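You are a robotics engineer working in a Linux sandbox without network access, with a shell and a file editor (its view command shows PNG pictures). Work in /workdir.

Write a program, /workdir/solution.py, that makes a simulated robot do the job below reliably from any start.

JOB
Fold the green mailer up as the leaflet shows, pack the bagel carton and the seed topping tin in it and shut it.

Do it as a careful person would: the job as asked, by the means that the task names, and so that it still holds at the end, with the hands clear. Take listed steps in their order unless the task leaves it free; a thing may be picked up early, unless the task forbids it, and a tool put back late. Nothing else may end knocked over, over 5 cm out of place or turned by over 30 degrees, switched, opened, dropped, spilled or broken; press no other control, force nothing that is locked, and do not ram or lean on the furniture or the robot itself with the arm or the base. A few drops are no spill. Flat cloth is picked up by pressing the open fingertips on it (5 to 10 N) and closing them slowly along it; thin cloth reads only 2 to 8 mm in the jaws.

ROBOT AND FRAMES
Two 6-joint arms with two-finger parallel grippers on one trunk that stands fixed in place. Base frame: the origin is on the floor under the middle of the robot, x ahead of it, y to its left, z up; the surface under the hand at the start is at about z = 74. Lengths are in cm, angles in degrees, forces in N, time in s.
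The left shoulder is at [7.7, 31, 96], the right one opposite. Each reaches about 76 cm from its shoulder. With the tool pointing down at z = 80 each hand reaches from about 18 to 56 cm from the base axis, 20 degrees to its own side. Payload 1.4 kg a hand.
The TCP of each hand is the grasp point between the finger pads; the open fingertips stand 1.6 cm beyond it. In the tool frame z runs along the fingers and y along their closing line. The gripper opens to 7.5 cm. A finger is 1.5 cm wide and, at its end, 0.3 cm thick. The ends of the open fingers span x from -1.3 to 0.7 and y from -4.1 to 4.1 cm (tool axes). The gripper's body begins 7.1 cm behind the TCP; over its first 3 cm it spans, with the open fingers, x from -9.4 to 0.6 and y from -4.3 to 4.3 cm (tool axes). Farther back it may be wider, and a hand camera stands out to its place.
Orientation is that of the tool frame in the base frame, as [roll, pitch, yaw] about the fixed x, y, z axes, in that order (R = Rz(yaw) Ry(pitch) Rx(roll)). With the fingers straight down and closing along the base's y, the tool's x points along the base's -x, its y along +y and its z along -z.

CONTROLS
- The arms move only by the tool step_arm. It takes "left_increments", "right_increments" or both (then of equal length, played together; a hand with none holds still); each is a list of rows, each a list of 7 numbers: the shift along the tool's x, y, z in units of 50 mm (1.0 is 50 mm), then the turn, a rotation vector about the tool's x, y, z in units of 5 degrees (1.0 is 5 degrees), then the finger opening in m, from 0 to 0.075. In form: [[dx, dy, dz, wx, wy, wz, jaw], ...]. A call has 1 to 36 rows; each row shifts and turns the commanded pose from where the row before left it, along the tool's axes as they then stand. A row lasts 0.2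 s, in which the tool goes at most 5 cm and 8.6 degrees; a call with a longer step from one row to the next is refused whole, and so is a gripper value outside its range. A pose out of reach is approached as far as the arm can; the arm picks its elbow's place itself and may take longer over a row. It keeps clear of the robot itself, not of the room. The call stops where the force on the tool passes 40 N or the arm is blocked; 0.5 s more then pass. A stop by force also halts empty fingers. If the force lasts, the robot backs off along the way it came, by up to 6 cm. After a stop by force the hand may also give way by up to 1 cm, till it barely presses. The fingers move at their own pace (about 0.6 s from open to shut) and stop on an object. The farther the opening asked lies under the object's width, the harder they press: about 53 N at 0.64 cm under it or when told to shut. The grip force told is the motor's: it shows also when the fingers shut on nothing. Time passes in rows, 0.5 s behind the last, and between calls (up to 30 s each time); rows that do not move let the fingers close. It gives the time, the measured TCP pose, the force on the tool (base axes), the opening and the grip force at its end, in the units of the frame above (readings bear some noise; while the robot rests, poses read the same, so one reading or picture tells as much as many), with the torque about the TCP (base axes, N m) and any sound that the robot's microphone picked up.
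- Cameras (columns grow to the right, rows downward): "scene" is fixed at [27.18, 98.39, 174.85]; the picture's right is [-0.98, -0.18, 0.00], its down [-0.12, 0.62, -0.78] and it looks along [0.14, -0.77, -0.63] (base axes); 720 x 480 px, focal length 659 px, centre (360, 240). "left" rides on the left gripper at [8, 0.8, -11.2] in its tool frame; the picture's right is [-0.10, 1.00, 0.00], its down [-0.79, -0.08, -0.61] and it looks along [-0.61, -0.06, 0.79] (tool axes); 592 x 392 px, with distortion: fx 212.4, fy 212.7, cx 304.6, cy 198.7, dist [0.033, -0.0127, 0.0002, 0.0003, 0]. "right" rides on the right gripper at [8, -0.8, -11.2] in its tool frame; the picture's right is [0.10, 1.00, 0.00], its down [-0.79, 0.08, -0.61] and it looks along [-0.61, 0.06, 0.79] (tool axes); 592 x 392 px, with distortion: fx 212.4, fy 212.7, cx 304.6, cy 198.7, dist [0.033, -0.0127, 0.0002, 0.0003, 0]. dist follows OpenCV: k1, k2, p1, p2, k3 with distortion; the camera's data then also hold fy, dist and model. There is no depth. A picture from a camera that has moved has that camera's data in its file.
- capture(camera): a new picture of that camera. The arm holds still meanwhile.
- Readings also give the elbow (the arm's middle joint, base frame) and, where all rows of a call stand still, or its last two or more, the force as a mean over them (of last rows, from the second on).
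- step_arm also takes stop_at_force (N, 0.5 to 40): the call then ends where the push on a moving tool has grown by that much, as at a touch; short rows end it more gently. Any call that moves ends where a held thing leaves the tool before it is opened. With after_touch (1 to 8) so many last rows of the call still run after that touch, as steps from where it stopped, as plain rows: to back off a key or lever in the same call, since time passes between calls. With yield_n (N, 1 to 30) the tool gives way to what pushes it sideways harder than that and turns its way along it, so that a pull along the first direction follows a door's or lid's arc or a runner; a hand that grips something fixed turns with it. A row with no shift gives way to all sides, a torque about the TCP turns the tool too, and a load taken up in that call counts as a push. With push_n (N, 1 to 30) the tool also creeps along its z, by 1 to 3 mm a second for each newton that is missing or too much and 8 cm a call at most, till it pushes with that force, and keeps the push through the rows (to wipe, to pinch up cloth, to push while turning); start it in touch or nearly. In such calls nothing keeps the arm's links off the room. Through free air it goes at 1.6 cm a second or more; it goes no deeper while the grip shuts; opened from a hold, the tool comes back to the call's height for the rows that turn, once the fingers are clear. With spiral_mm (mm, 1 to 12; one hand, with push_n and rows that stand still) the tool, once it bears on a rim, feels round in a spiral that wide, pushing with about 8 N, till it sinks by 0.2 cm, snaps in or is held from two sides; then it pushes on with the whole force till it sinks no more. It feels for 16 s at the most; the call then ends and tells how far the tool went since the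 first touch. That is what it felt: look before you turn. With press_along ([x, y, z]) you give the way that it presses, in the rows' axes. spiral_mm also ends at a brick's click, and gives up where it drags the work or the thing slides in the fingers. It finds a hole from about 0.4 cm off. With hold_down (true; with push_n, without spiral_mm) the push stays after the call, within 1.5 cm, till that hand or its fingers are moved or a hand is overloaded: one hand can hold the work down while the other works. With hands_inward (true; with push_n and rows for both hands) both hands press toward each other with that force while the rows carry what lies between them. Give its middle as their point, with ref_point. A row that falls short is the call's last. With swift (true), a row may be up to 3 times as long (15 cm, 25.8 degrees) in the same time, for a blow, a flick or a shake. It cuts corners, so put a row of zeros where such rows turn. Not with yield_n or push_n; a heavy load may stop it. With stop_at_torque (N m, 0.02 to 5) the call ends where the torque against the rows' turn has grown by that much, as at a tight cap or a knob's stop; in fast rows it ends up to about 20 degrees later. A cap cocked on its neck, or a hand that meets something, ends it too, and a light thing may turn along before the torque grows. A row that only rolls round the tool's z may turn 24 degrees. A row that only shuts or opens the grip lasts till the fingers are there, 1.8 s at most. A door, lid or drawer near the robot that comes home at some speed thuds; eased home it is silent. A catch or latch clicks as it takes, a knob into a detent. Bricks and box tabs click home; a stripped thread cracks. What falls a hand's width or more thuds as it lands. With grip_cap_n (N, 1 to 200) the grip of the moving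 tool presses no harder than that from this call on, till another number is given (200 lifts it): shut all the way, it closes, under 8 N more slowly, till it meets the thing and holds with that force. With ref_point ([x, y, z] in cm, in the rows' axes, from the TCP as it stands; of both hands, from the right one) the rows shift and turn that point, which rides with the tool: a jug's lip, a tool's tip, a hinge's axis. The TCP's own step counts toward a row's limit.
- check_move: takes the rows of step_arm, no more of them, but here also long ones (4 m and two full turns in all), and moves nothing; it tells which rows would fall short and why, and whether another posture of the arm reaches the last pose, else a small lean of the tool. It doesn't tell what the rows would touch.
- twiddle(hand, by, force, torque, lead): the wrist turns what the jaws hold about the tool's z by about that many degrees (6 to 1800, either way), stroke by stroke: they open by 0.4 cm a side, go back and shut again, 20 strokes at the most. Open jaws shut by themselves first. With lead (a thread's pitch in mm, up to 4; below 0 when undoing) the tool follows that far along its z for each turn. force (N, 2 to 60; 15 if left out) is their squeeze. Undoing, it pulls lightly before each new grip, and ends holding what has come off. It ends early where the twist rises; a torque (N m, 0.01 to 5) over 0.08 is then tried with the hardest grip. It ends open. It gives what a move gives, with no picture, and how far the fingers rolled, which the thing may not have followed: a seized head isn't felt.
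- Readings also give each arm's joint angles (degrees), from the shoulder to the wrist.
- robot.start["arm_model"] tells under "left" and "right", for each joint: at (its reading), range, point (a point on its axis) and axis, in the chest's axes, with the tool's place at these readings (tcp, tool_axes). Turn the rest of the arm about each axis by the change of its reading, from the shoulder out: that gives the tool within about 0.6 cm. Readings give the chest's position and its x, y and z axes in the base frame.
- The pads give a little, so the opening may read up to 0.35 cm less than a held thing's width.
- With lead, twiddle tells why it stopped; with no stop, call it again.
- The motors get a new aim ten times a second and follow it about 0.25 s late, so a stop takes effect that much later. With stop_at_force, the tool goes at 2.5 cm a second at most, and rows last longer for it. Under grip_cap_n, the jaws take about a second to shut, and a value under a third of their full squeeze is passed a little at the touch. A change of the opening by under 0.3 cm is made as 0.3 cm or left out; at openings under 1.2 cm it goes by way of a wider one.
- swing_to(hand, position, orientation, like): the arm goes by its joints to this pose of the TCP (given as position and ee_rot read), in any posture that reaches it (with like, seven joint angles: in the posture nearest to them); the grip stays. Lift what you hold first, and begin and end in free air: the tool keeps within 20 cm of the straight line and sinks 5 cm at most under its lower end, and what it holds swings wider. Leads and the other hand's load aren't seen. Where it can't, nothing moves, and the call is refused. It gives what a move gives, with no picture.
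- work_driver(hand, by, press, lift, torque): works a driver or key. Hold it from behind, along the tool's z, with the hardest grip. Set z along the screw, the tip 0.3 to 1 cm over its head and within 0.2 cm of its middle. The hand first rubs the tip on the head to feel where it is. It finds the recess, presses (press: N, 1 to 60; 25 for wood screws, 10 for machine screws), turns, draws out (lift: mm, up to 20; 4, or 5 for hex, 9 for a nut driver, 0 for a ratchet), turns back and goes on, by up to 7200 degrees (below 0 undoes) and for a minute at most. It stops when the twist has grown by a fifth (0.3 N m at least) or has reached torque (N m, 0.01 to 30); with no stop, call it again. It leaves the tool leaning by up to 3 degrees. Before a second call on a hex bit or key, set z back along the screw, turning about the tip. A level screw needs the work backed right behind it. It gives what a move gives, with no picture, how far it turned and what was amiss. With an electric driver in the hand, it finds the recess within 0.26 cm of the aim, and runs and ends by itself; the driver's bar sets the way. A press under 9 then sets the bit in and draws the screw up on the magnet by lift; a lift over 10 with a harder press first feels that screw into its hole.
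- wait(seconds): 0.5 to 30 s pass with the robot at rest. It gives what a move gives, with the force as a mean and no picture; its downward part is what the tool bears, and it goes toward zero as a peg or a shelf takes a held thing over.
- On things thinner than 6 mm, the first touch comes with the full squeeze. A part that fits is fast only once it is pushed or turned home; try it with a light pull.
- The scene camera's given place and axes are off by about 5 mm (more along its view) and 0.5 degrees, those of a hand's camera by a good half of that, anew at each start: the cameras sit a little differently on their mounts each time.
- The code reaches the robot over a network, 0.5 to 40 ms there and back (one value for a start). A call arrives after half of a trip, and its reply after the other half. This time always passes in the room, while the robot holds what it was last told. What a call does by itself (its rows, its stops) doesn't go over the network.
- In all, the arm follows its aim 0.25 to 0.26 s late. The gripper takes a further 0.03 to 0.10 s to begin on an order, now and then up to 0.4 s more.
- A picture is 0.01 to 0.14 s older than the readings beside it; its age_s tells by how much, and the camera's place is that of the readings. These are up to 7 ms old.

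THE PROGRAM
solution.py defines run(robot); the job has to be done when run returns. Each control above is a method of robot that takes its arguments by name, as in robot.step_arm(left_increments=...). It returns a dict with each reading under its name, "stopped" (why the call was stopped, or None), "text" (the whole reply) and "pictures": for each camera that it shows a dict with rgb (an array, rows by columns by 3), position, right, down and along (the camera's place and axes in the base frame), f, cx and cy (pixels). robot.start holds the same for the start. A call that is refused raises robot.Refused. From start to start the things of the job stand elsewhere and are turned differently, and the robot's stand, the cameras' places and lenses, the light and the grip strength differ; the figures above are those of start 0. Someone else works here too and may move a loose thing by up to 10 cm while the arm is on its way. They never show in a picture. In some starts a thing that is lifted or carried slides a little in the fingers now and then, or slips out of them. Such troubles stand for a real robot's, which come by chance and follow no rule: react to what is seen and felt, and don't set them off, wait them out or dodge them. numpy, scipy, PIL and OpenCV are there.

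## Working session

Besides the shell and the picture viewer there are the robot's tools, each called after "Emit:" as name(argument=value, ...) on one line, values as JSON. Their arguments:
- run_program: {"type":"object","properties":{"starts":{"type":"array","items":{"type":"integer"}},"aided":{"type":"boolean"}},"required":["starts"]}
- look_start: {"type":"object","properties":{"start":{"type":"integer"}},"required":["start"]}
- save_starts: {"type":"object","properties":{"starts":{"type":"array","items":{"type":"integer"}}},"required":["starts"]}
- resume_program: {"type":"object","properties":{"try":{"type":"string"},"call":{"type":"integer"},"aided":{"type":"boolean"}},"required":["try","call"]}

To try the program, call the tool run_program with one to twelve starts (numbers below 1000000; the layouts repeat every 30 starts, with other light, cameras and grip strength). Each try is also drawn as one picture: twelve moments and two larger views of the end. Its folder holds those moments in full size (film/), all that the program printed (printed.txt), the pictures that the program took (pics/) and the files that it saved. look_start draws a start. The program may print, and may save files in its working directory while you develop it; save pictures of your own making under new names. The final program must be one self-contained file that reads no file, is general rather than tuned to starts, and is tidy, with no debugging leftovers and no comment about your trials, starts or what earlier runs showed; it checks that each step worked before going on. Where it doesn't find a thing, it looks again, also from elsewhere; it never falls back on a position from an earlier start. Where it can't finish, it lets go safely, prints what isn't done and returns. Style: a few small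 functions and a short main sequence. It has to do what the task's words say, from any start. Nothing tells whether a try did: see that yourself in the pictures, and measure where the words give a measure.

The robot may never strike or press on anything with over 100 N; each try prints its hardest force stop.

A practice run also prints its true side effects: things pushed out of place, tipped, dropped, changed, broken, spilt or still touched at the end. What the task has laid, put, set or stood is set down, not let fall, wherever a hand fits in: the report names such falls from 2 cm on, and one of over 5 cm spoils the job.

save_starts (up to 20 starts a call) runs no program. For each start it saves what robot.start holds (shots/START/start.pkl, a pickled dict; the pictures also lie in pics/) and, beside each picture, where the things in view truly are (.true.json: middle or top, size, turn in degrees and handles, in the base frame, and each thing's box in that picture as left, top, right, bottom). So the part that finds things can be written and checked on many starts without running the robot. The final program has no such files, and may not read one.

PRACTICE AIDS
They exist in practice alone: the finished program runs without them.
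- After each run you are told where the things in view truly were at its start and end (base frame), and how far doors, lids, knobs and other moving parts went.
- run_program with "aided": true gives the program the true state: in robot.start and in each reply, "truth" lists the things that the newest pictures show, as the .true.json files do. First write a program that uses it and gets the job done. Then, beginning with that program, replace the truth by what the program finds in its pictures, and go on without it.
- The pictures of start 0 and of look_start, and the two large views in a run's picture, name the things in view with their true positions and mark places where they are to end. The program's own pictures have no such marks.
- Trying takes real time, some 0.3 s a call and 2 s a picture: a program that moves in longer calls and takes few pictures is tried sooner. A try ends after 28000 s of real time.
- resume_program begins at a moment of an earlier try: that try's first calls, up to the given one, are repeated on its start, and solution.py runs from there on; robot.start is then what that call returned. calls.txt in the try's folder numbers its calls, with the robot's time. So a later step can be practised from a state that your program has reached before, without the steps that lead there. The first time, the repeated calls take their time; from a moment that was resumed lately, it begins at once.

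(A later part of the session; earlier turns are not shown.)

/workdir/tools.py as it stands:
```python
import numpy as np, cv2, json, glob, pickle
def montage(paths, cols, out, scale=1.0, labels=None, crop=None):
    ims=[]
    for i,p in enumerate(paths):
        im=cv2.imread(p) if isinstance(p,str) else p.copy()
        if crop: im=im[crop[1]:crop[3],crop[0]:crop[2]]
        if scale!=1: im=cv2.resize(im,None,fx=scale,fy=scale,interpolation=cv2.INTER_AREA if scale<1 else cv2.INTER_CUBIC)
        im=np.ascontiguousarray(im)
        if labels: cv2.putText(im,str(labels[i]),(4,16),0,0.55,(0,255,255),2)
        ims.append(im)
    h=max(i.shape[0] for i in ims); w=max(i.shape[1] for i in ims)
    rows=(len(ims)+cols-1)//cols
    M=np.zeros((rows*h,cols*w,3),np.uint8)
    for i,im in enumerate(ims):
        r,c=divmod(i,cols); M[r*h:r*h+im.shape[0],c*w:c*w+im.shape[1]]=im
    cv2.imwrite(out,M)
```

View /workdir/tmp/m.png

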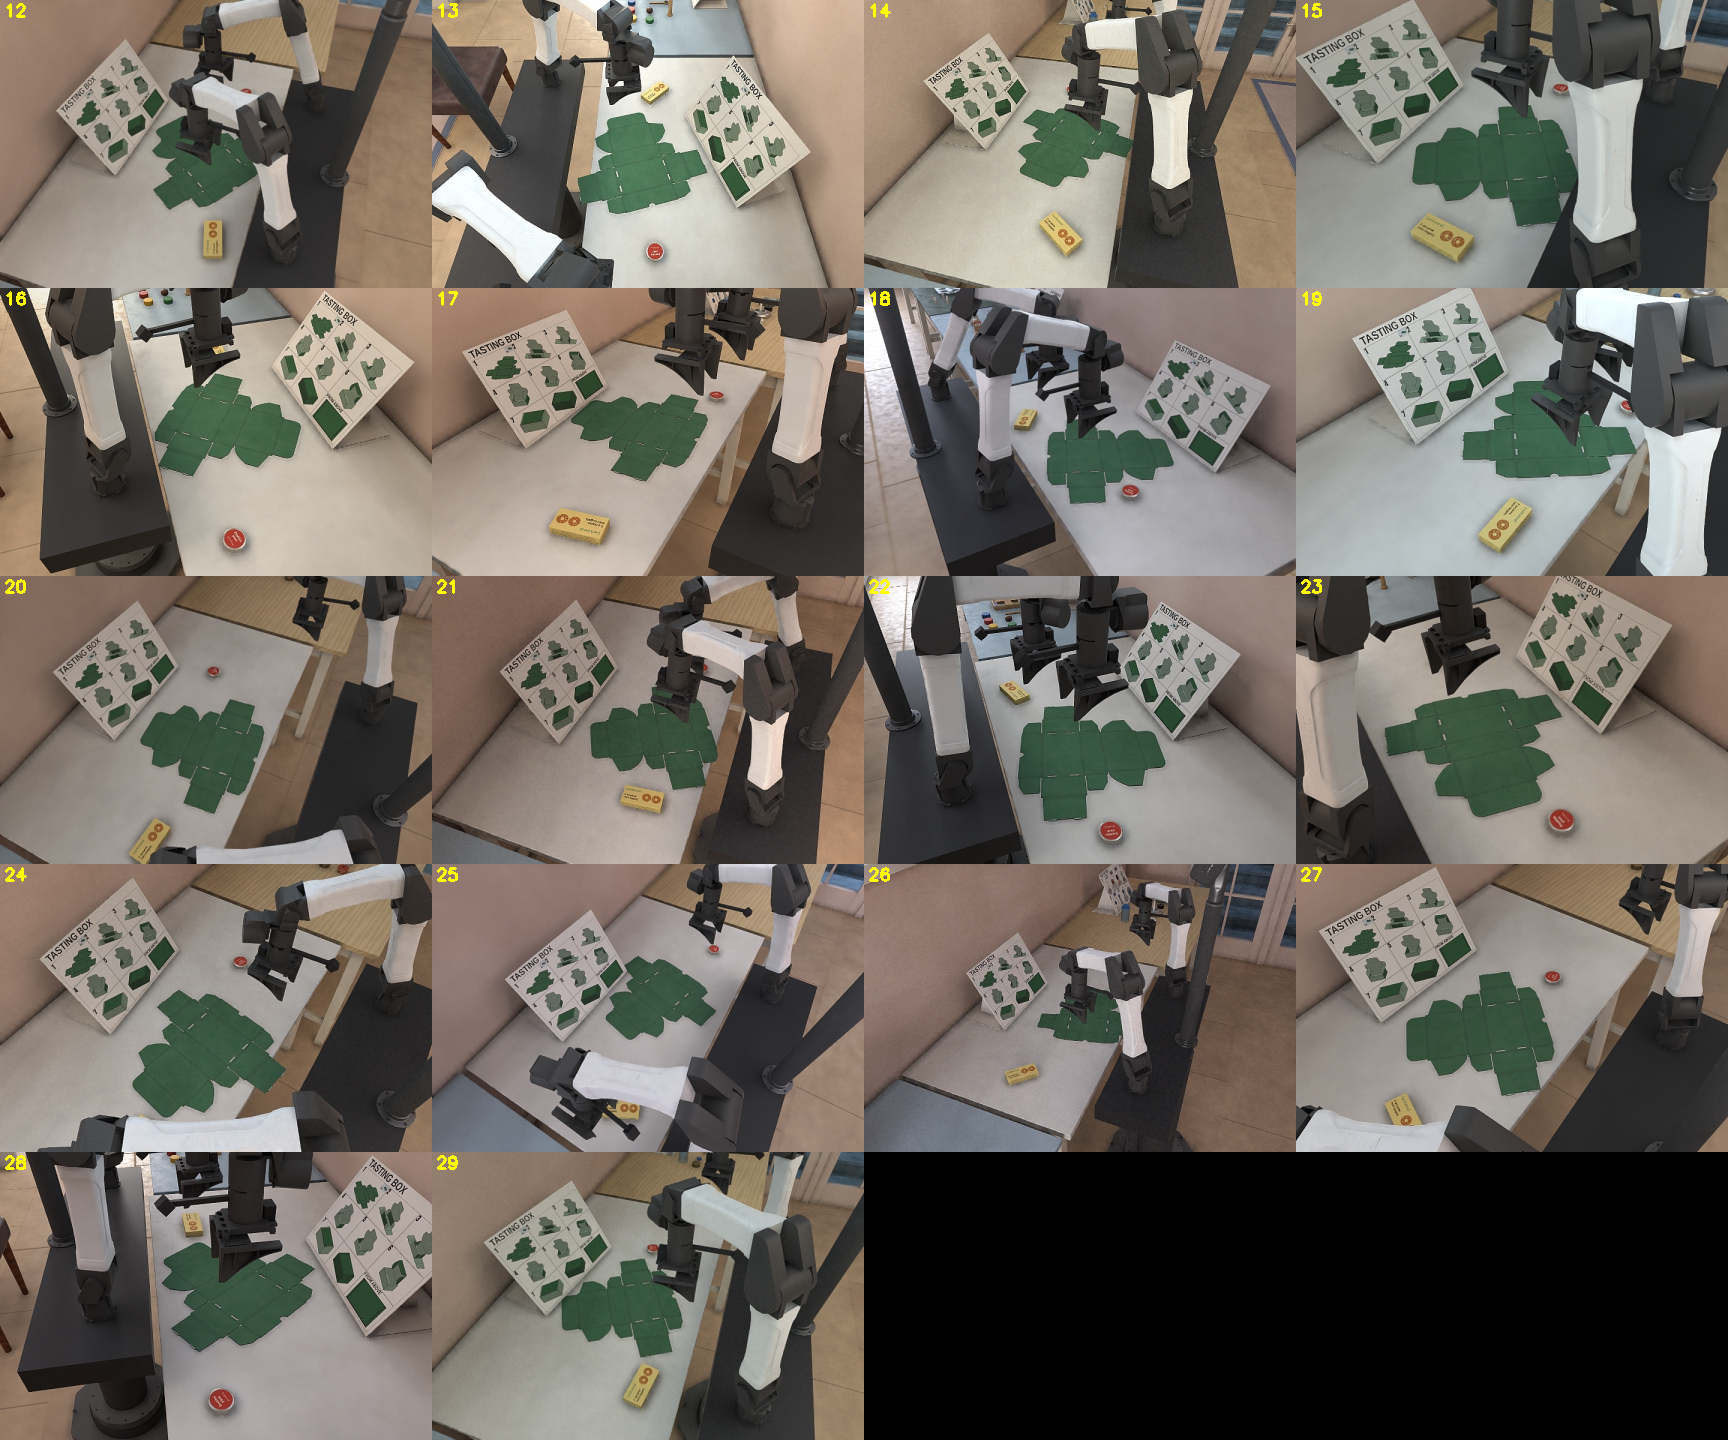

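View /workdir/tmp/l.png

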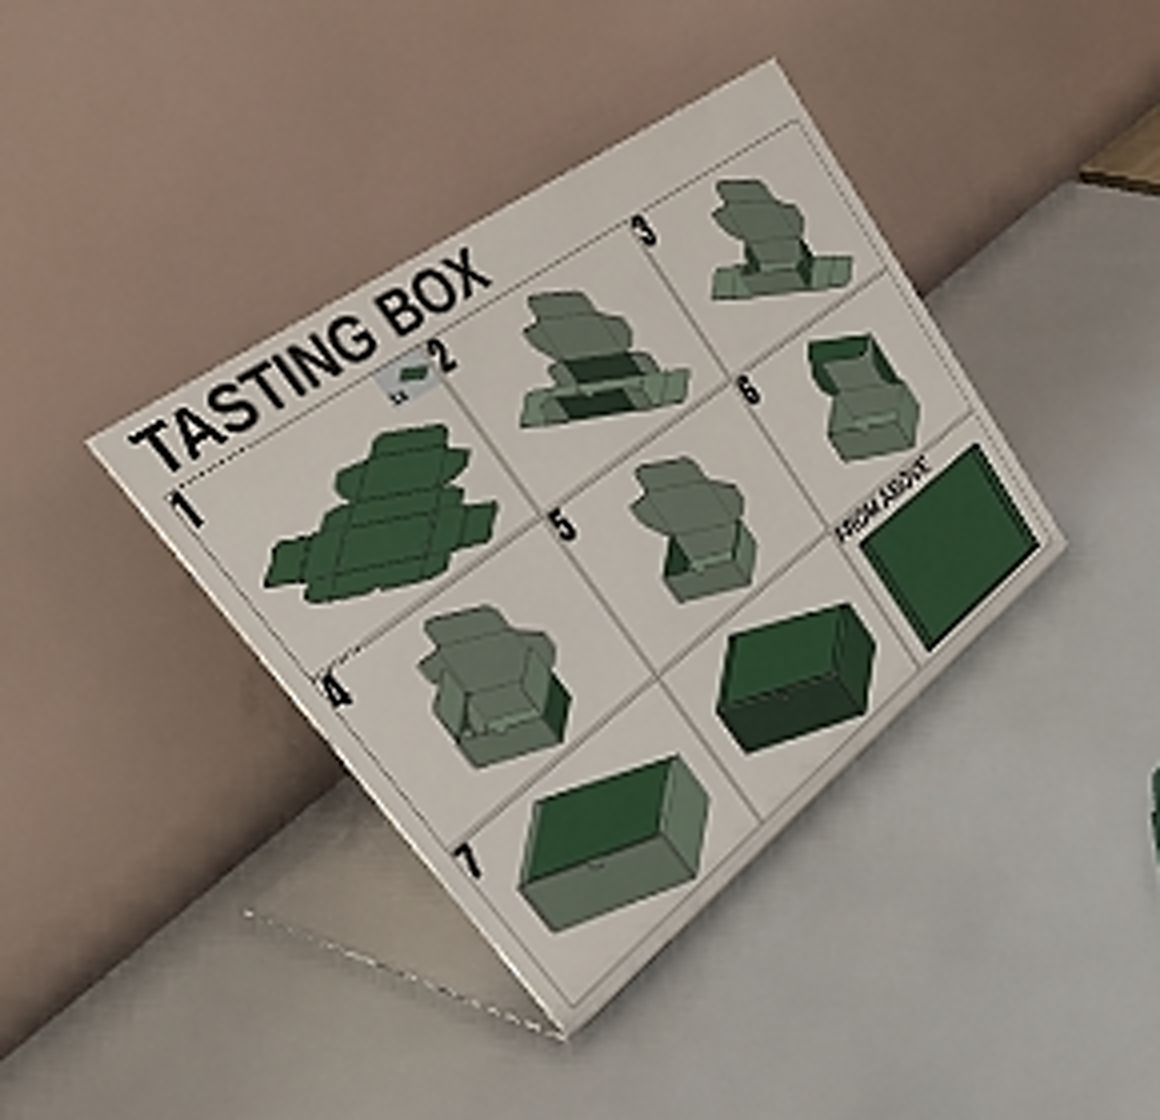

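```bash
cd /workdir; python3 -c "
from tools import *
from collections import defaultdict
D=defaultdict(list)
for i in range(30):
    T={}
    for c in ['scene','left','right']:
        for t in json.load(open(f'shots/{i}/pics/000_{c}.true.json'))['things']: T[t['name']]=t
    m=T['green mailer']; c=np.array(m['centre'])
    a=np.radians(m['yaw'])
    R=np.array([[np.cos(a),-np.sin(a),0],[np.sin(a),np.cos(a),0],[0,0,1]])
    for n,t in T.items():
        if 'pivot' in t:
            f=lambda p:(np.array(p)-c)@R
            D[n].append(np.r_[f(t['centre']),f(t['pivot']),np.array(t['axis'])@R,f(t['handles'][0]) if 'handles' in t else [0,0,0],t['now']])
        if 'top' in t: D[n].append(np.r_[(np.array(t['top'])-c)@R,t['size']])
np.set_printoptions(precision=2,suppress=True,linewidth=200)
for n,v in D.items(): print(n.ljust(32),len(v),np.mean(v,0), np.std(v,0)[-1])
for i in range(30):
    s=pickle.load(open(f'shots/{i}/start.pkl','rb'))
    print(i,s['left_position'],s['right_position'],s['chest position'],s['chest axes'][0],s['pictures']['scene']['f'],s['pictures']['left']['f'],s['pictures']['left']['rgb'].shape,s['arm_model']['left']['point'][0])
"
```

```text
green mailer inside              30 [-0.   0.4  0.2 14.2  8.6] 3.552713678800501e-15
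green mailer right lid wing      17 [10.55 17.49  0.    8.22 17.28  0.   -0.   -1.    0.   12.81 18.63  0.    0.  ] 0.0
green mailer tuck flap           9 [ 0.01 25.71  0.    0.03 22.93  0.    1.   -0.    0.    0.01 27.73  0.    0.  ] 0.0
green mailer lid                 13 [ 0.02 17.47  0.    0.01 11.96  0.    1.    0.    0.    0.    0.    0.    0.  ] 0.0
green mailer right back ear      22 [11.5   8.67  0.    8.99  8.9   0.    0.   -1.    0.   13.44  8.28  0.    0.  ] 0.0
green mailer back wall           22 [-0.    8.84  0.   -0.    5.67  0.    1.    0.    0.    0.    0.    0.    0.  ] 0.0
green mailer left lid wing       11 [-10.53  17.45   0.    -8.22  17.26   0.    -0.     1.     0.   -12.81  18.59   0.     0.  ] 0.0
green mailer right outer wall    22 [12.5   0.02  0.    9.33  0.03  0.    0.   -1.    0.    0.    0.    0.    0.  ] 0.0
green mailer left back ear       18 [-11.5    8.67   0.    -8.98   8.86   0.    -0.     1.     0.   -13.43   8.28   0.     0.  ] 0.0
green mailer right wall top      20 [15.99  0.02  0.   15.63  0.02  0.    0.   -1.    0.    0.    0.    0.    0.  ] 0.0
green mailer right inner wall    19 [19.41  0.03  0.   16.32  0.04  0.    0.   -1.    0.   21.73  0.02  0.    0.  ] 0.0
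green mailer left outer wall     23 [-12.51   0.02   0.    -9.32   0.01   0.     0.     1.     0.     0.     0.     0.     0.  ] 0.0
green mailer right front ear     23 [11.51 -8.64  0.    9.02 -8.84  0.    0.   -1.    0.   13.45 -8.24  0.    0.  ] 0.0
green mailer left inner wall     18 [-19.4   -0.02   0.   -16.3   -0.01   0.    -0.     1.     0.   -21.75  -0.01   0.     0.  ] 0.0
green mailer left wall top       21 [-15.97   0.01   0.   -15.63  -0.     0.    -0.     1.     0.     0.     0.     0.     0.  ] 0.0
green mailer left front ear      21 [-11.5   -8.65   0.    -9.    -8.85   0.     0.     1.     0.   -13.43  -8.26   0.     0.  ] 0.0
green mailer front wall          23 [-0.   -8.77  0.    0.01 -5.64  0.   -1.   -0.    0.    0.    0.    0.    0.  ] 0.0
0 [26.9, 45.6, 97.7] [30.18, -14.13, 100.28] [0.01, 0.0, 96.0] [1.0, 0.0004, 0.0] 659.4 212.4 (392, 592, 3) [6.0, 30.0, -4.09]
1 [27.36, 44.33, 97.43] [24.87, -48.17, 98.89] [0.0, 0.0, 96.01] [1.0, 0.0, 0.0] 659.4 212.4 (392, 592, 3) [6.0, 30.0, -4.09]
2 [29.75, 40.09, 94.97] [25.35, -59.18, 95.57] [-0.01, -0.0, 96.01] [1.0, 0.0, 0.0] 626.1 212.4 (392, 592, 3) [6.0, 30.0, -4.09]
3 [29.23, 41.47, 99.16] [27.46, -57.77, 95.3] [0.01, 0.0, 96.0] [1.0, 0.0, 0.0] 659.4 212.4 (392, 592, 3) [6.0, 30.0, -4.09]
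4 [28.15, 43.62, 95.1] [24.11, -48.89, 102.47] [-0.02, -0.01, 95.99] [1.0, 0.0004, 0.0] 654.3 212.4 (392, 592, 3) [6.0, 30.0, -4.09]
5 [30.5, 13.37, 100.37] [34.81, -49.99, 95.38] [0.01, -0.01, 96.0] [1.0, 0.0004, 0.0] 515.4 212.4 (392, 592, 3) [6.0, 30.0, -4.09]
6 [29.28, 41.93, 100.81] [22.12, -50.03, 98.91] [0.03, 0.02, 96.01] [1.0, 0.0, 0.0] 659.4 212.4 (392, 592, 3) [6.0, 30.0, -4.09]
7 [23.94, 48.91, 102.27] [32.64, -7.31, 95.32] [-0.01, 0.02, 96.01] [1.0, 0.0004, 0.0] 659.4 212.4 (392, 592, 3) [6.0, 30.0, -4.09]
8 [20.56, 51.87, 100.08] [27.04, -4.96, 95.16] [0.01, -0.0, 96.0] [1.0, 0.0, 0.0] 659.4 212.4 (392, 592, 3) [6.0, 30.0, -4.09]
9 [31.71, 11.6, 95.35] [26.53, -45.75, 100.76] [-0.01, -0.01, 95.99] [1.0, 0.0, 0.0] 659.4 212.4 (392, 592, 3) [6.0, 30.0, -4.09]
10 [30.17, 38.55, 95.25] [19.67, -52.36, 97.36] [0.01, 0.0, 96.0] [1.0, 0.0, 0.0] 450.8 212.4 (392, 592, 3) [6.0, 30.0, -4.09]
11 [26.55, 5.79, 98.53] [37.62, -28.95, 95.17] [-0.0, -0.02, 96.0] [1.0, 0.0, 0.0] 475.9 212.4 (392, 592, 3) [6.0, 30.0, -4.09]
12 [31.93, 9.54, 95.4] [36.8, -21.7, 95.33] [-0.01, 0.01, 96.0] [1.0, 0.0, 0.0] 642.9 212.4 (392, 592, 3) [6.0, 30.0, -4.09]
13 [31.51, 11.66, 99.33] [25.59, -47.16, 99.21] [0.0, 0.0, 95.98] [1.0, 0.0, 0.0] 494.0 212.4 (392, 592, 3) [6.0, 30.0, -4.09]
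14 [26.82, 5.04, 95.38] [26.95, -58.25, 95.31] [-0.0, 0.02, 96.0] [1.0, 0.0, 0.0] 460.3 212.4 (392, 592, 3) [6.0, 30.0, -4.09]
15 [26.85, 6.17, 100.75] [22.57, -49.69, 102.61] [-0.0, -0.01, 95.99] [1.0, 0.0, 0.0] 602.8 212.4 (392, 592, 3) [6.0, 30.0, -4.09]
16 [35.24, 48.83, 95.44] [28.44, -16.88, 101.58] [-0.01, -0.01, 95.99] [1.0, 0.0, 0.0] 584.3 212.4 (392, 592, 3) [6.0, 30.0, -4.09]
17 [28.86, 16.73, 102.19] [26.76, -7.31, 100.88] [0.01, 0.0, 95.99] [1.0, 0.0, 0.0] 582.5 212.4 (392, 592, 3) [6.0, 30.0, -4.09]
18 [32.74, 6.72, 95.37] [32.33, -22.59, 95.2] [0.0, -0.0, 96.01] [1.0, 0.0, 0.0] 659.4 212.4 (392, 592, 3) [6.0, 30.0, -4.09]
19 [32.34, 7.81, 95.39] [35.98, -16.33, 95.11] [-0.01, 0.02, 96.0] [1.0, 0.0, 0.0] 640.7 212.4 (392, 592, 3) [6.0, 30.0, -4.09]
20 [27.46, 44.78, 101.39] [30.82, -54.26, 95.48] [0.0, -0.0, 95.98] [1.0, 0.0, 0.0] 547.3 212.4 (392, 592, 3) [6.0, 30.0, -4.09]
21 [30.64, 13.21, 98.98] [32.22, -9.97, 95.36] [-0.01, 0.0, 96.0] [1.0, 0.0004, 0.0] 659.4 212.4 (392, 592, 3) [6.0, 30.0, -4.09]
22 [27.19, -2.32, 95.52] [31.61, -29.89, 102.54] [-0.0, -0.02, 96.0] [1.0, 0.0, 0.0] 567.4 212.4 (392, 592, 3) [6.0, 30.0, -4.09]
23 [26.65, 45.91, 95.22] [31.05, -11.9, 99.57] [0.02, -0.01, 96.01] [1.0, 0.0, 0.0] 633.3 212.4 (392, 592, 3) [6.0, 30.0, -4.09]
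24 [25.99, 46.36, 100.69] [31.01, -12.24, 95.35] [0.0, -0.01, 96.0] [1.0, 0.0, 0.0] 572.2 212.4 (392, 592, 3) [6.0, 30.0, -4.09]
25 [31.21, 36.02, 95.13] [32.97, -40.48, 95.3] [-0.01, 0.0, 95.99] [1.0, 0.0, 0.0] 460.9 212.4 (392, 592, 3) [6.0, 30.0, -4.09]
26 [31.37, 11.19, 95.37] [23.82, -49.49, 100.62] [-0.0, 0.01, 96.0] [1.0, 0.0, 0.0] 659.4 212.4 (392, 592, 3) [6.0, 30.0, -4.09]
27 [30.18, 39.82, 94.99] [25.05, -59.26, 95.41] [0.02, 0.01, 96.0] [1.0, 0.0, 0.0] 659.4 212.4 (392, 592, 3) [6.0, 30.0, -4.09]
28 [27.22, 0.83, 95.45] [30.2, -36.81, 100.76] [0.01, -0.01, 96.01] [1.0, 0.0, 0.0] 631.9 212.4 (392, 592, 3) [6.0, 30.0, -4.09]
29 [25.61, 9.17, 100.91] [25.42, -47.61, 99.35] [0.02, -0.01, 96.0] [1.0, 0.0, 0.0] 496.1 212.4 (392, 592, 3) [6.0, 30.0, -4.09]
```

```bash
cd /workdir; pip list 2>/dev/null | head -40; which gcc g++ cc; cat > kin.py <<'EOF'
import numpy as np, pickle
from scipy.spatial.transform import Rotation as Rot
S0=pickle.load(open('/workdir/shots/0/start.pkl','rb'))
IDX=[0,1,3,4,5,6]
def rod(a,t):
    K=np.array([[0,-a[2],a[1]],[a[2],0,-a[0]],[-a[1],a[0],0]])
    return np.eye(3)+np.sin(t)*K+(1-np.cos(t))*K@K
class Chain:
    def __init__(s,side,S=S0):
        m=S['arm_model'][side]; c=np.array(S['chest position'])
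        s.at=np.array(m['at'])[IDX]; s.rng=np.array(m['range'])[IDX]
        s.pt=np.array(m['point'])[IDX]+c; s.ax=np.array(m['axis'])[IDX]; s.ax/=np.linalg.norm(s.ax,axis=1)[:,None]
        s.p0=np.array(m['tcp'])+c; s.R0=Rot.from_matrix(np.array(m['tool_axes']).T).as_matrix()
    def fk(s,q,full=False):
        R=np.eye(3); t=np.zeros(3); P=[];A=[]
        for i in range(6):
            P.append(R@s.pt[i]+t); A.append(R@s.ax[i])
            Ri=rod(s.ax[i],np.radians(q[i]-s.at[i]))
            t=t+R@(s.pt[i]-Ri@s.pt[i]); R=R@Ri
        p=R@s.p0+t; Rt=R@s.R0
        return (p,Rt,np.array(P),np.array(A)) if full else (p,Rt)
    def ik(s,p,R,q0=None,it=60):
        q=np.array(s.at if q0 is None else q0,float)
        for _ in range(it):
            pp,RR,P,A=s.fk(q,True)
            e=np.r_[p-pp,15*Rot.from_matrix(R@RR.T).as_rotvec()]
            if np.linalg.norm(e)<0.01: break
            J=np.vstack([np.cross(A,pp-P).T,15*A.T])
            d=np.degrees(J.T@np.linalg.solve(J@J.T+0.5*np.eye(6),e))
            d*=min(1,20/np.abs(d).max())
            q=np.clip(q+d,s.rng[:,0],s.rng[:,1])
        return q,np.linalg.norm(e)
if __name__=='__main__':
    np.set_printoptions(precision=2,suppress=True)
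    for side in ['left','right']:
        c=Chain(side)
        p,R,P,A=c.fk([0,0,90,0,90,0],True); print(side,p,R,P,A,sep='\n')
EOF
python3 kin.py
```

```text
left
[ 56.54  30.   124.01]
[[ 0. -0.  1.]
 [ 0.  1.  0.]
 [-1.  0.  0.]]
[[  6.01  30.    91.91]
 [  8.01  30.    96.  ]
 [  8.01  30.   122.4 ]
 [ 32.51  30.   128.4 ]
 [ 39.91  30.   132.35]
 [ 43.44  30.   128.4 ]]
[[ 0.  0. -1.]
 [-0.  1.  0.]
 [-0.  1. -0.]
 [-0.  1. -0.]
 [-0. -0.  1.]
 [-1. -0. -0.]]
right
[ 56.54 -30.   124.  ]
[[ 0. -0.  1.]
 [-0.  1.  0.]
 [-1. -0.  0.]]
[[  6.01 -30.    91.91]
 [  8.01 -30.    96.  ]
 [  8.01 -30.   122.4 ]
 [ 32.51 -29.99 128.4 ]
 [ 39.91 -30.   132.35]
 [ 43.44 -30.   128.4 ]]
[[ 0.  0.  1.]
 [-0.  1.  0.]
 [-0.  1.  0.]
 [-0.  1.  0.]
 [ 0.  0. -1.]
 [ 1.  0.  0.]]which: no gcc in (/usr/local/sbin:/usr/local/bin:/usr/sbin:/usr/bin:/sbin:/bin)
which: no g++ in (/usr/local/sbin:/usr/local/bin:/usr/sbin:/usr/bin:/sbin:/bin)
which: no cc in (/usr/local/sbin:/usr/local/bin:/usr/sbin:/usr/bin:/sbin:/bin)
```

```bash
cd /workdir; cat > lib0.py <<'EOF'
import numpy as np, cv2, pickle, time
from scipy.spatial.transform import Rotation as Rot
np.set_printoptions(precision=2,suppress=True,linewidth=200)
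def rpy(r): return Rot.from_euler('xyz',r,degrees=True).as_matrix()
def rot(ax,deg): 
    ax=np.array(ax,float); return Rot.from_rotvec(ax/np.linalg.norm(ax)*np.radians(deg)).as_matrix()
def frame(z,x):
    z=np.array(z,float); z/=np.linalg.norm(z); x=np.array(x,float); x-=z*(x@z); x/=np.linalg.norm(x)
    return np.c_[x,np.cross(z,x),z]
DOWN=frame([0,0,-1],[-1,0,0])
class Bot:
    def __init__(s,robot):
        s.r=robot; s.last=robot.start
        s.cmd={h:s.pose(h) for h in ('left','right')}; s.jaw={h:s.last[h+'_grip_width']/100 for h in s.cmd}
        s.jaw={h:min(0.075,max(0,v)) for h,v in s.jaw.items()}
    def pose(s,h): return np.array(s.last[h+'_position'],float),rpy(s.last[h+'_ee_rot'])
    def go(s,v=4,w=8,n=None,opts={},**t):
        N=1
        for h,(p,R,j) in t.items():
            p0,R0=s.cmd[h]
            N=max(N,np.linalg.norm(np.array(p)-p0)/v,np.degrees(Rot.from_matrix(R0.T@R).magnitude())/w)
        N=n or int(np.ceil(N)); rows={}
        for h,(p,R,j) in t.items():
            p0,R0=s.cmd[h]; rv=Rot.from_matrix(R0.T@R).as_rotvec()/N; d=(np.array(p)-p0)/N
            if j is not None: s.jaw[h]=j/100
            rr=[];Rc=R0
            for i in range(N):
                rr.append([*map(float,Rc.T@d/5),*map(float,np.degrees(rv)/5),s.jaw[h]]); Rc=Rc@Rot.from_rotvec(rv).as_matrix()
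            rows[h+'_increments']=rr; s.cmd[h]=(np.array(p,float),R)
        for k in range(0,N,36):
            s.last=s.r.step_arm(**{a:b[k:k+36] for a,b in rows.items()},**opts)
        for h in t:
            p,R=s.pose(h)
            print(f"t={s.last['time_s']} {h} cmd",s.cmd[h][0],'err',p-s.cmd[h][0],np.degrees(Rot.from_matrix(R@s.cmd[h][1].T).as_rotvec()),'F',s.last[h+'_force'],'jaw',s.last[h+'_grip_width'],'q',s.last[h+'_joint angles'],s.last['stopped'],list(s.last['pictures']))
        return s.last
EOF
cat lib0.py > solution.py; cat >> solution.py <<'EOF'
def run(robot):
    b=Bot(robot); t0=time.time()
    print(robot.start.keys(), [m for m in dir(robot) if not m.startswith('_')])
    r=b.go(right=([35,-15,102],DOWN,7.5),left=([30,35,100],DOWN,7.5))
    print(r['text']); print(r.keys(), time.time()-t0)
    for i in range(3): b.go(right=([35,-15,102],DOWN,7.5))
    r=robot.capture(camera='right'); print(r['text'],r.keys(), time.time()-t0); print(r.get('truth'))
    # camera straight down over the blank
    Rv=rot([0,1,0],37)@DOWN
    b.go(right=([38,-5,92],Rv,7.5)); robot.capture(camera='right')
    b.go(right=([38,-5,84],Rv,0)); robot.capture(camera='right')
    # leaflet
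    Rl=rot([0,1,0],-20)@DOWN
    b.go(right=([55,-10,92],Rl,7.5)); robot.capture(camera='right')
    b.go(right=([62,-10,88],Rl,7.5)); robot.capture(camera='right')
    # look at the other gripper
    b.go(right=([42,-22,92],rot([0,0,1],90)@rot([0,1,0],-25)@DOWN,7.5))
    b.go(left=([42,0,97],DOWN,7.5)); robot.capture(camera='right')
    b.go(left=([42,0,97],rot([0,0,1],-90)@DOWN,7.5)); robot.capture(camera='right')
    b.go(left=([42,0,97],rot([0,0,1],-90)@DOWN,0),n=5); robot.capture(camera='right');robot.capture(camera='left');robot.capture(camera='scene')
    print(time.time()-t0)
EOF
```

```text
(no output)
```

Emit:
run_program(starts=[17], aided=true)

```text
start 17: the program ran to its end; ended at 17 s after 22 calls; force stops 0; side effects: none; picture: runs/003_start17/film.png
truly, at the start (base frame, cm): green mailer middle [46.4, 2.2, 74.1], turned -86.0 degrees; bagel carton middle [45.0, 44.2, 75.1], turned 13.0 degrees; green mailer inside top [46.8, 2.2, 74.3], turned -86.0 degrees; seed topping tin middle [38.1, -24.6, 74.8], turned 55.0 degrees; green mailer right front ear middle [38.7, -9.9, 74.1], turned to -0.0 degrees (shut 90.0, open 0.0); green mailer left front ear middle [36.9, 13.0, 74.1], turned to -0.0 degrees (shut 90.0, open 0.0); green mailer front wall middle [37.7, 1.5, 74.1], turned to 0.0 degrees (shut 90.0, open 0.0); green mailer left wall top middle [45.2, 18.1, 74.1], turned to 0.0 degrees (shut 90.0, open 0.0); green mailer left inner wall middle [44.9, 21.5, 74.1], turned to 0.0 degrees (shut 90.0, open 0.0); green mailer left outer wall middle [45.5, 14.7, 74.1], turned to -0.0 degrees (shut 90.0, open 0.0); green mailer right outer wall middle [47.4, -10.3, 74.1], turned to -0.0 degrees (shut 90.0, open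 0.0); green mailer right wall top middle [47.7, -13.7, 74.1], turned to 0.0 degrees (shut 90.0, open 0.0); green mailer right inner wall middle [47.9, -17.2, 74.1], turned to 0.0 degrees (shut 90.0, open 0.0); green mailer left back ear middle [54.2, 14.3, 74.1], turned to 0.0 degrees (shut 90.0, open 0.0); green mailer right back ear middle [56.0, -8.6, 74.1], turned to 0.0 degrees (shut 90.0, open 0.0); green mailer back wall middle [55.2, 2.9, 74.1], turned to -0.0 degrees (shut 90.0, open 0.0)
truly, at the end (base frame, cm): green mailer middle [46.4, 2.2, 74.1], turned -86.0 degrees; bagel carton middle [45.0, 44.2, 75.1], turned 13.0 degrees; green mailer inside top [46.8, 2.2, 74.3], turned -86.0 degrees; seed topping tin middle [38.1, -24.6, 74.8], turned 55.0 degrees; green mailer left front ear middle [36.9, 13.0, 74.1], turned to -0.0 degrees (shut 90.0, open 0.0); green mailer front wall middle [37.7, 1.5, 74.1], turned to 0.0 degrees (shut 90.0, open 0.0); green mailer left outer wall middle [45.5, 14.7, 74.1], turned to -0.0 degrees (shut 90.0, open 0.0); green mailer left wall top middle [45.2, 18.1, 74.1], turned to 0.0 degrees (shut 90.0, open 0.0); green mailer left inner wall middle [44.9, 21.5, 74.1], turned to 0.0 degrees (shut 90.0, open 0.0); green mailer left back ear middle [54.2, 14.3, 74.1], turned to 0.0 degrees (shut 90.0, open 0.0); green mailer back wall middle [55.2, 2.9, 74.1], turned to -0.0 degrees (shut 90.0, open 0.0); green mailer right front ear middle [38.7, -9.9, 74.1], turned to -0.0 degrees (shut 90.0, open 0.0); green mailer right outer wall middle [47.4, -10.3, 74.1], turned to -0.0 degrees (shut 90.0, open 0.0); green mailer right wall top middle [47.7, -13.7, 74.1], turned to 0.0 degrees (shut 90.0, open 0.0); green mailer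 right back ear middle [56.0, -8.6, 74.1], turned to 0.0 degrees (shut 90.0, open 0.0); green mailer left lid wing middle [63.1, 14.0, 74.1], turned to 0.0 degrees (shut 90.0, open 0.0)
truly, parts that move: green mailer right front ear turns from 90 (shut) to 0 (open) degrees: -0 at the start, -0 to -0 on the way, -0 at the end; green mailer left front ear turns from 90 (shut) to 0 (open) degrees: -0 at the start, -0 to -0 on the way, -0 at the end; green mailer front wall turns from 90 (shut) to 0 (open) degrees: 0 at the start, 0 to 0 on the way, 0 at the end; green mailer left wall top turns from 90 (shut) to 0 (open) degrees: 0 at the start, 0 to 0 on the way, 0 at the end; green mailer left inner wall turns from 90 (shut) to 0 (open) degrees: 0 at the start, 0 to 0 on the way, 0 at the end; green mailer left outer wall turns from 90 (shut) to 0 (open) degrees: -0 at the start, -0 to -0 on the way, -0 at the end; green mailer right outer wall turns from 90 (shut) to 0 (open) degrees: -0 at the start, -0 to -0 on the way, -0 at the end; green mailer right wall top turns from 90 (shut) to 0 (open) degrees: 0 at the start, 0 to 0 on the way, 0 at the end
t_open': [90.0, 0.0]}, {'name': 'green mailer left wall top', 'centre': [45.2, 18.1, 74.1], 'moves': 'turns', 'axis': [1.0, 0.08, 0.0], 'pivot': [45.2, 17.8, 74.1], 'now': 0.0, 'shut_open': [90.0, 0.0]}, {'name': 'green mailer left front ear', 'centre': [36.9, 13.0, 74.1], 'handles': [[37.1, 15.0, 74.1]], 'moves': 'turns', 'axis': [1.0, 0.08, 0.0], 'pivot': [36.9, 10.5, 74.1], 'now': -0.0, 'shut_open': [90.0, 0.0]}, {'name': 'green mailer right back ear', 'centre': [56.0, -8.6, 74.1], 'handles': [[55.7, -10.6, 74.1]], 'moves': 'turns', 'axis': [-1.0, -0.08, 0.0], 'pivot': [56.0, -6.1, 74.1], 'now': 0.0, 'shut_open':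 [90.0, 0.0]}, {'name': 'green mailer left outer wall', 'centre': [45.5, 14.7, 74.1], 'moves': 'turns', 'axis': [1.0, 0.08, 0.0], 'pivot': [45.7, 11.5, 74.1], 'now': -0.0, 'shut_open': [90.0, 0.0]}, {'name': 'green mailer back wall', 'centre': [55.2, 2.9, 74.1], 'moves': 'turns', 'axis': [0.08, -1.0, 0.0], 'pivot': [52.1, 2.6, 74.1], 'now': -0.0, 'shut_open': [90.0, 0.0]}, {'name': 'green mailer left back ear', 'centre': [54.2, 14.3, 74.1], 'handles': [[53.7, 16.2, 74.1]], 'moves': 'turns', 'axis': [1.0, 0.08, 0.0], 'pivot': [54.6, 11.8, 74.1], 'now': 0.0, 'shut_open': [90.0, 0.0]}]
t=4.4 right cmd [38. -5. 92.] err [ -3.11 -10.01   9.81] [  0.19 -38.2   -0.38] F [-4.3, -1.1, -2.2] jaw 7.5 q [24.3, 20.6, 0.0, 71.2, 86.9, 90.2, 24.6] None []
t=5.3 right cmd [38. -5. 84.] err [  1.53 -10.11  11.84] [  0.09 -38.    -0.35] F [-4.5, -1.8, 0.7] jaw 0.0 q [21.5, 29.8, 0.0, 71.6, 77.6, 90.2, 21.8] None []
t=7.4 right cmd [ 55. -10.  92.] err [-6.44 -9.64 19.7 ] [  0.64 -36.5    0.15] F [6.0, 2.3, 4.7] jaw 7.48 q [18.1, 0.5, 0.0, 88.6, 35.6, 104.4, 10.5] None []
t=8.5 right cmd [ 62. -10.  88.] err [-5.81 -9.97 25.54] [  0.31 -38.1   -0.58] F [-9.3, -1.2, -7.3] jaw 7.48 q [14.6, 17.2, 0.0, 66.0, 39.5, 102.5, 8.5] None []
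t=11.5 right cmd [ 42. -22.  92.] err [ -3.55 -10.07  12.32] [ -0.13 -37.54  -0.45] F [-0.2, 1.1, -0.8] jaw 7.48 q [-12.8, -18.3, 0.0, 115.3, 51.0, 57.9, -101.6] None []
t=13.6 left cmd [42.  0. 97.] err [-2.83  8.18  0.88] [-0.8 -0.6 -0.1] F [-9.0, 5.5, -4.1] jaw 7.5 q [30.0, 38.4, 0.0, 53.4, 87.3, 89.6, 29.9] None []
t=14.9 left cmd [42.  0. 97.] err [-2.94  8.33  0.77] [-1.18 -0.5  64.6 ] F [-5.1, 2.9, -1.9] jaw 7.5 q [32.5, 39.4, 0.0, 51.8, 87.5, 89.9, 7.1] None []
t=16.8 left cmd [42.  0. 97.] err [-2.94  8.3   0.76] [-1.27 -0.55 64.09] F [-1.3, 1.4, 1.5] jaw 0.0 q [32.5, 39.4, 0.0, 51.8, 87.5, 89.9, 6.7] None []
19.105154991149902
```

```bash
cd /workdir/runs/003_start17; ls . pics film; cut -c1-420 printed.txt | head -70; cat calls.txt | cut -c1-200 | head
```

```text
.:
calls.txt
film
film.png
pics
printed.txt
solution.py

film:
00_0s.png
01_0s.png
02_5s.png
03_5s.png
04_11s.png
05_11s.png
06_17s.png
07_17s.png
08_17s.png
09_17s.png
10_17s.png
11_17s.png

pics:
000_left.json
000_left.png
000_right.json
000_right.png
000_scene.json
000_scene.png
005_right.json
005_right.png
007_right.json
007_right.png
010_right.json
010_right.png
012_right.json
012_right.png
014_right.json
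014_right.png
018_right.json
018_right.png
020_right.json
020_right.png
023_right.json
023_right.png
024_left.json
024_left.png
025_scene.json
025_scene.png
dict_keys(['stopped', 'text', 'time_s', 'left_position', 'left_ee_rot', 'left_force', 'left_ft_torque', 'left_grip_width', 'left_grip_force', 'left_joint angles', 'left_elbow', 'right_position', 'right_ee_rot', 'right_force', 'right_ft_torque', 'right_grip_width', 'right_grip_force', 'right_joint angles', 'right_elbow', 'chest position', 'chest axes', 'truth', 'pictures', 'arm_model']) ['Refused', 'start']
t=1.5 right cmd [ 35. -15. 102.] err [-0.11  0.   -0.21] [ 0.3 -1.2 -0.3] F [-3.9, -1.3, -1.4] jaw 7.5 q [24.3, 20.6, 0.0, 71.2, 86.9, 90.2, 24.6] None []
t=1.5 left cmd [ 30.  35. 100.] err [-0.29 -0.11  0.34] [-0.1 -0.2  0.4] F [-2.8, -1.3, -1.2] jaw 7.5 q [-10.0, 2.9, 0.0, 96.3, 80.6, 89.9, -9.6] None []
time_s: 1.5
left_position: [29.71, 34.89, 100.34]
left_ee_rot: [-179.9, 0.2, -179.6]
left_force: [-2.8, -1.3, -1.2]
left_ft_torque: [0.03, 0.0, 0.02]
left_grip_width: 7.5
left_grip_force: 0.0
left_joint angles: [-10.0, 2.9, 0.0, 96.3, 80.6, 89.9, -9.6]
left_elbow: [9.3, 30.61, 122.38]
right_position: [34.89, -15.0, 101.79]
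right_ee_rot: [179.7, 1.2, 179.7]
right_force: [-3.9, -1.3, -1.4]
right_ft_torque: [0.02, -0.06, -0.06]
right_grip_width: 7.5
right_grip_force: 0.1
right_joint angles: [24.3, 20.6, 0.0, 71.2, 86.9, 90.2, 24.6]
right_elbow: [16.31, -25.3, 120.69]
left joints allow a turn about the tool's z of: [110.0, -130.0]
right joints allow a turn about the tool's z of: [0.0, 0.0]
chest position: [0.01, 0.0, 95.99]
chest axes: [[1.0, 0.0, 0.0], [0.0, 1.0, 0.0], [0.0, 0.0, 1.0]]
dict_keys(['stopped', 'text', 'time_s', 'left_position', 'left_ee_rot', 'left_force', 'left_ft_torque', 'left_grip_width', 'left_grip_force', 'left_joint angles', 'left_elbow', 'right_position', 'right_ee_rot', 'right_force', 'right_ft_torque', 'right_grip_width', 'right_grip_force', 'right_joint angles', 'right_elbow', "left joints allow a turn about the tool's z of", "right joints allow a turn about the tool's z of
t=2.2 right cmd [ 35. -15. 102.] err [-0.12 -0.01 -0.2 ] [ 0.3 -1.2 -0.3] F [-3.9, -1.1, -3.7] jaw 7.5 q [24.3, 20.6, 0.0, 71.2, 86.9, 90.2, 24.6] None []
t=3.0 right cmd [ 35. -15. 102.] err [-0.11 -0.01 -0.19] [ 0.3 -1.2 -0.3] F [-3.7, -0.9, -2.7] jaw 7.5 q [24.3, 20.6, 0.0, 71.2, 86.9, 90.2, 24.6] None []
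t=3.6 right cmd [ 35. -15. 102.] err [-0.11 -0.01 -0.19] [ 0.3 -1.2 -0.3] F [-4.1, -1.0, -1.7] jaw 7.5 q [24.3, 20.6, 0.0, 71.2, 86.9, 90.2, 24.6] None []
taken dict_keys(['stopped', 'text', 'taken', 'truth', 'pictures']) 3.1413283348083496
[{'name': 'green mailer', 'centre': [46.4, 2.2, 74.1], 'size': [18.6, 11.3, 0.3], 'yaw': -86.0, 'tilt': 0, 'foot_top_z': [74.0, 74.3]}, {'name': 'bagel carton', 'centre': [45.0, 44.2, 75.1], 'size': [11.8, 5.6, 2.2], 'yaw': 13.0, 'tilt': 0, 'foot_top_z': [74.0, 76.2]}, {'name': 'green mailer inside', 'top': [46.8, 2.2, 74.3], 'size': [14.2, 8.6], 'yaw': -86.0}, {'name': 'seed topping tin', 'centre': [38.1, -24.6, 74.
t=4.4 right cmd [38. -5. 92.] err [ -3.11 -10.01   9.81] [  0.19 -38.2   -0.38] F [-4.3, -1.1, -2.2] jaw 7.5 q [24.3, 20.6, 0.0, 71.2, 86.9, 90.2, 24.6] None []
t=5.3 right cmd [38. -5. 84.] err [  1.53 -10.11  11.84] [  0.09 -38.    -0.35] F [-4.5, -1.8, 0.7] jaw 0.0 q [21.5, 29.8, 0.0, 71.6, 77.6, 90.2, 21.8] None []
t=7.4 right cmd [ 55. -10.  92.] err [-6.44 -9.64 19.7 ] [  0.64 -36.5    0.15] F [6.0, 2.3, 4.7] jaw 7.48 q [18.1, 0.5, 0.0, 88.6, 35.6, 104.4, 10.5] None []
t=8.5 right cmd [ 62. -10.  88.] err [-5.81 -9.97 25.54] [  0.31 -38.1   -0.58] F [-9.3, -1.2, -7.3] jaw 7.48 q [14.6, 17.2, 0.0, 66.0, 39.5, 102.5, 8.5] None []
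t=11.5 right cmd [ 42. -22.  92.] err [ -3.55 -10.07  12.32] [ -0.13 -37.54  -0.45] F [-0.2, 1.1, -0.8] jaw 7.48 q [-12.8, -18.3, 0.0, 115.3, 51.0, 57.9, -101.6] None []
t=13.6 left cmd [42.  0. 97.] err [-2.83  8.18  0.88] [-0.8 -0.6 -0.1] F [-9.0, 5.5, -4.1] jaw 7.5 q [30.0, 38.4, 0.0, 53.4, 87.3, 89.6, 29.9] None []
t=14.9 left cmd [42.  0. 97.] err [-2.94  8.33  0.77] [-1.18 -0.5  64.6 ] F [-5.1, 2.9, -1.9] jaw 7.5 q [32.5, 39.4, 0.0, 51.8, 87.5, 89.9, 7.1] None []
t=16.8 left cmd [42.  0. 97.] err [-2.94  8.3   0.76] [-1.27 -0.55 64.09] F [-1.3, 1.4, 1.5] jaw 0.0 q [32.5, 39.4, 0.0, 51.8, 87.5, 89.9, 6.7] None []
19.105154991149902
1 1.5 s step_arm
2 2.2 s step_arm
3 3.0 s step_arm
4 3.6 s step_arm
5 3.7 s capture
6 4.4 s step_arm
7 4.4 s capture
8 5.3 s step_arm
9 5.3 s capture
10 7.4 s step_arm
```

```bash
cd /workdir; cat > tmp/reach.py <<'EOF'
import sys; sys.path.insert(0,'/workdir')
from kin import *
from lib0 import *
c=Chain('left')
for z in [75,82,90,98]:
  print('z',z)
  for pitch in [-40,-30,-20,-10,0,20,40,60,75,90]:
    s=''
    for r in range(15,75,3):
        R=rot([0,1,0],-pitch)@DOWN
        q,e=c.ik(np.array([6+r,30,z]),R,[0,40,70,50,90,0])
        s+= ' %3d'%r if e<0.1 else '   .'
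    print('%4d'%pitch,s)
EOF
python3 tmp/reach.py; python3 -c "
from tools import *
d='runs/003_start17/pics/'
montage([d+f for f in ['005_right.png','010_right.png','012_right.png','014_right.png','023_right.png','024_left.png']],3,'tmp/m.png')"
```

```text
z 75
 -40   15  18  21  24  27  30   .   .   .   .   .   .   .   .   .   .   .   .   .   .
 -30   15  18  21  24  27  30  33  36   .   .   .   .   .   .   .   .   .   .   .   .
 -20   15  18  21  24  27  30  33  36  39   .   .   .   .   .   .   .   .   .   .   .
 -10   15  18  21  24  27  30  33  36  39  42  45   .   .   .   .   .   .   .   .   .
   0   15  18  21  24  27  30  33  36  39  42  45  48   .   .   .   .   .   .   .   .
  20   15  18  21  24  27  30  33  36  39  42  45  48  51  54  57   .   .   .   .   .
  40    .   .   .  24  27  30  33  36  39  42  45  48  51  54  57  60  63   .   .   .
  60    .   .   .   .   .   .  33  36  39  42  45  48  51  54  57  60  63  66  69  72
  75    .   .   .   .   .   .   .   .   .   .   .  48  51  54  57  60  63  66  69  72
  90    .   .   .   .   .   .   .   .   .   .   .   .   .   .   .  60  63  66  69  72
z 82
 -40   15  18  21  24  27   .   .   .   .   .   .   .   .   .   .   .   .   .   .   .
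 -30   15  18  21  24  27  30  33   .   .   .   .   .   .   .   .   .   .   .   .   .
 -20   15  18  21  24  27  30  33  36   .   .   .   .   .   .   .   .   .   .   .   .
 -10   15  18  21  24  27  30  33  36  39  42   .   .   .   .   .   .   .   .   .   .
   0   15  18  21  24  27  30  33  36  39  42  45  48   .   .   .   .   .   .   .   .
  20   15  18  21  24  27  30  33  36  39  42  45  48  51  54   .   .   .   .   .   .
  40    .   .  21  24  27  30  33  36  39  42  45  48  51  54  57  60  63   .   .   .
  60    .   .   .   .   .  30  33  36  39  42  45  48  51  54  57  60  63  66  69  72
  75    .   .   .   .   .   .   .   .   .  42  45  48  51  54  57  60  63  66  69  72
  90    .   .   .   .   .   .   .   .   .   .   .   .   .   .  57  60  63  66  69  72
z 90
 -40   15  18   .   .   .   .   .   .   .   .   .   .   .   .   .   .   .   .   .   .
 -30   15  18  21  24   .   .   .   .   .   .   .   .   .   .   .   .   .   .   .   .
 -20   15  18  21  24  27  30  33   .   .   .   .   .   .   .   .   .   .   .   .   .
 -10   15  18  21  24  27  30  33  36  39   .   .   .   .   .   .   .   .   .   .   .
   0   15  18  21  24  27  30  33  36  39  42  45   .   .   .   .   .   .   .   .   .
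  20   15  18  21  24  27  30  33  36  39  42  45  48  51  54   .   .   .   .   .   .
  40   15  18  21  24  27  30  33  36  39  42  45  48  51  54  57  60  63   .   .   .
  60    .  18  21  24  27  30  33  36  39  42  45  48  51  54  57  60  63  66  69   .
  75    .   .   .   .   .   .  33  36  39  42  45  48  51  54  57  60  63  66  69  72
  90    .   .   .   .   .   .   .   .   .   .   .  48  51  54  57  60  63  66  69  72
z 98
 -40    .   .   .   .   .   .   .   .   .   .   .   .   .   .   .   .   .   .   .   .
 -30    .   .   .   .   .   .   .   .   .   .   .   .   .   .   .   .   .   .   .   .
 -20    .   .   .   .   .   .   .   .   .   .   .   .   .   .   .   .   .   .   .   .
 -10   15  18  21  24  27   .   .   .   .   .   .   .   .   .   .   .   .   .   .   .
   0   15  18  21  24  27  30  33  36   .   .   .   .   .   .   .   .   .   .   .   .
  20   15  18  21  24  27  30  33  36  39  42  45  48   .   .   .   .   .   .   .   .
  40   15  18  21  24  27  30  33  36  39  42  45  48  51  54  57  60   .   .   .   .
  60   15  18  21  24  27  30  33  36  39  42  45  48  51  54  57  60  63  66  69   .
  75    .   .  21  24  27  30  33  36  39  42  45  48  51  54  57  60  63  66  69  72
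  90    .   .   .   .   .   .  33  36  39  42  45  48  51  54  57  60  63  66  69  72
```

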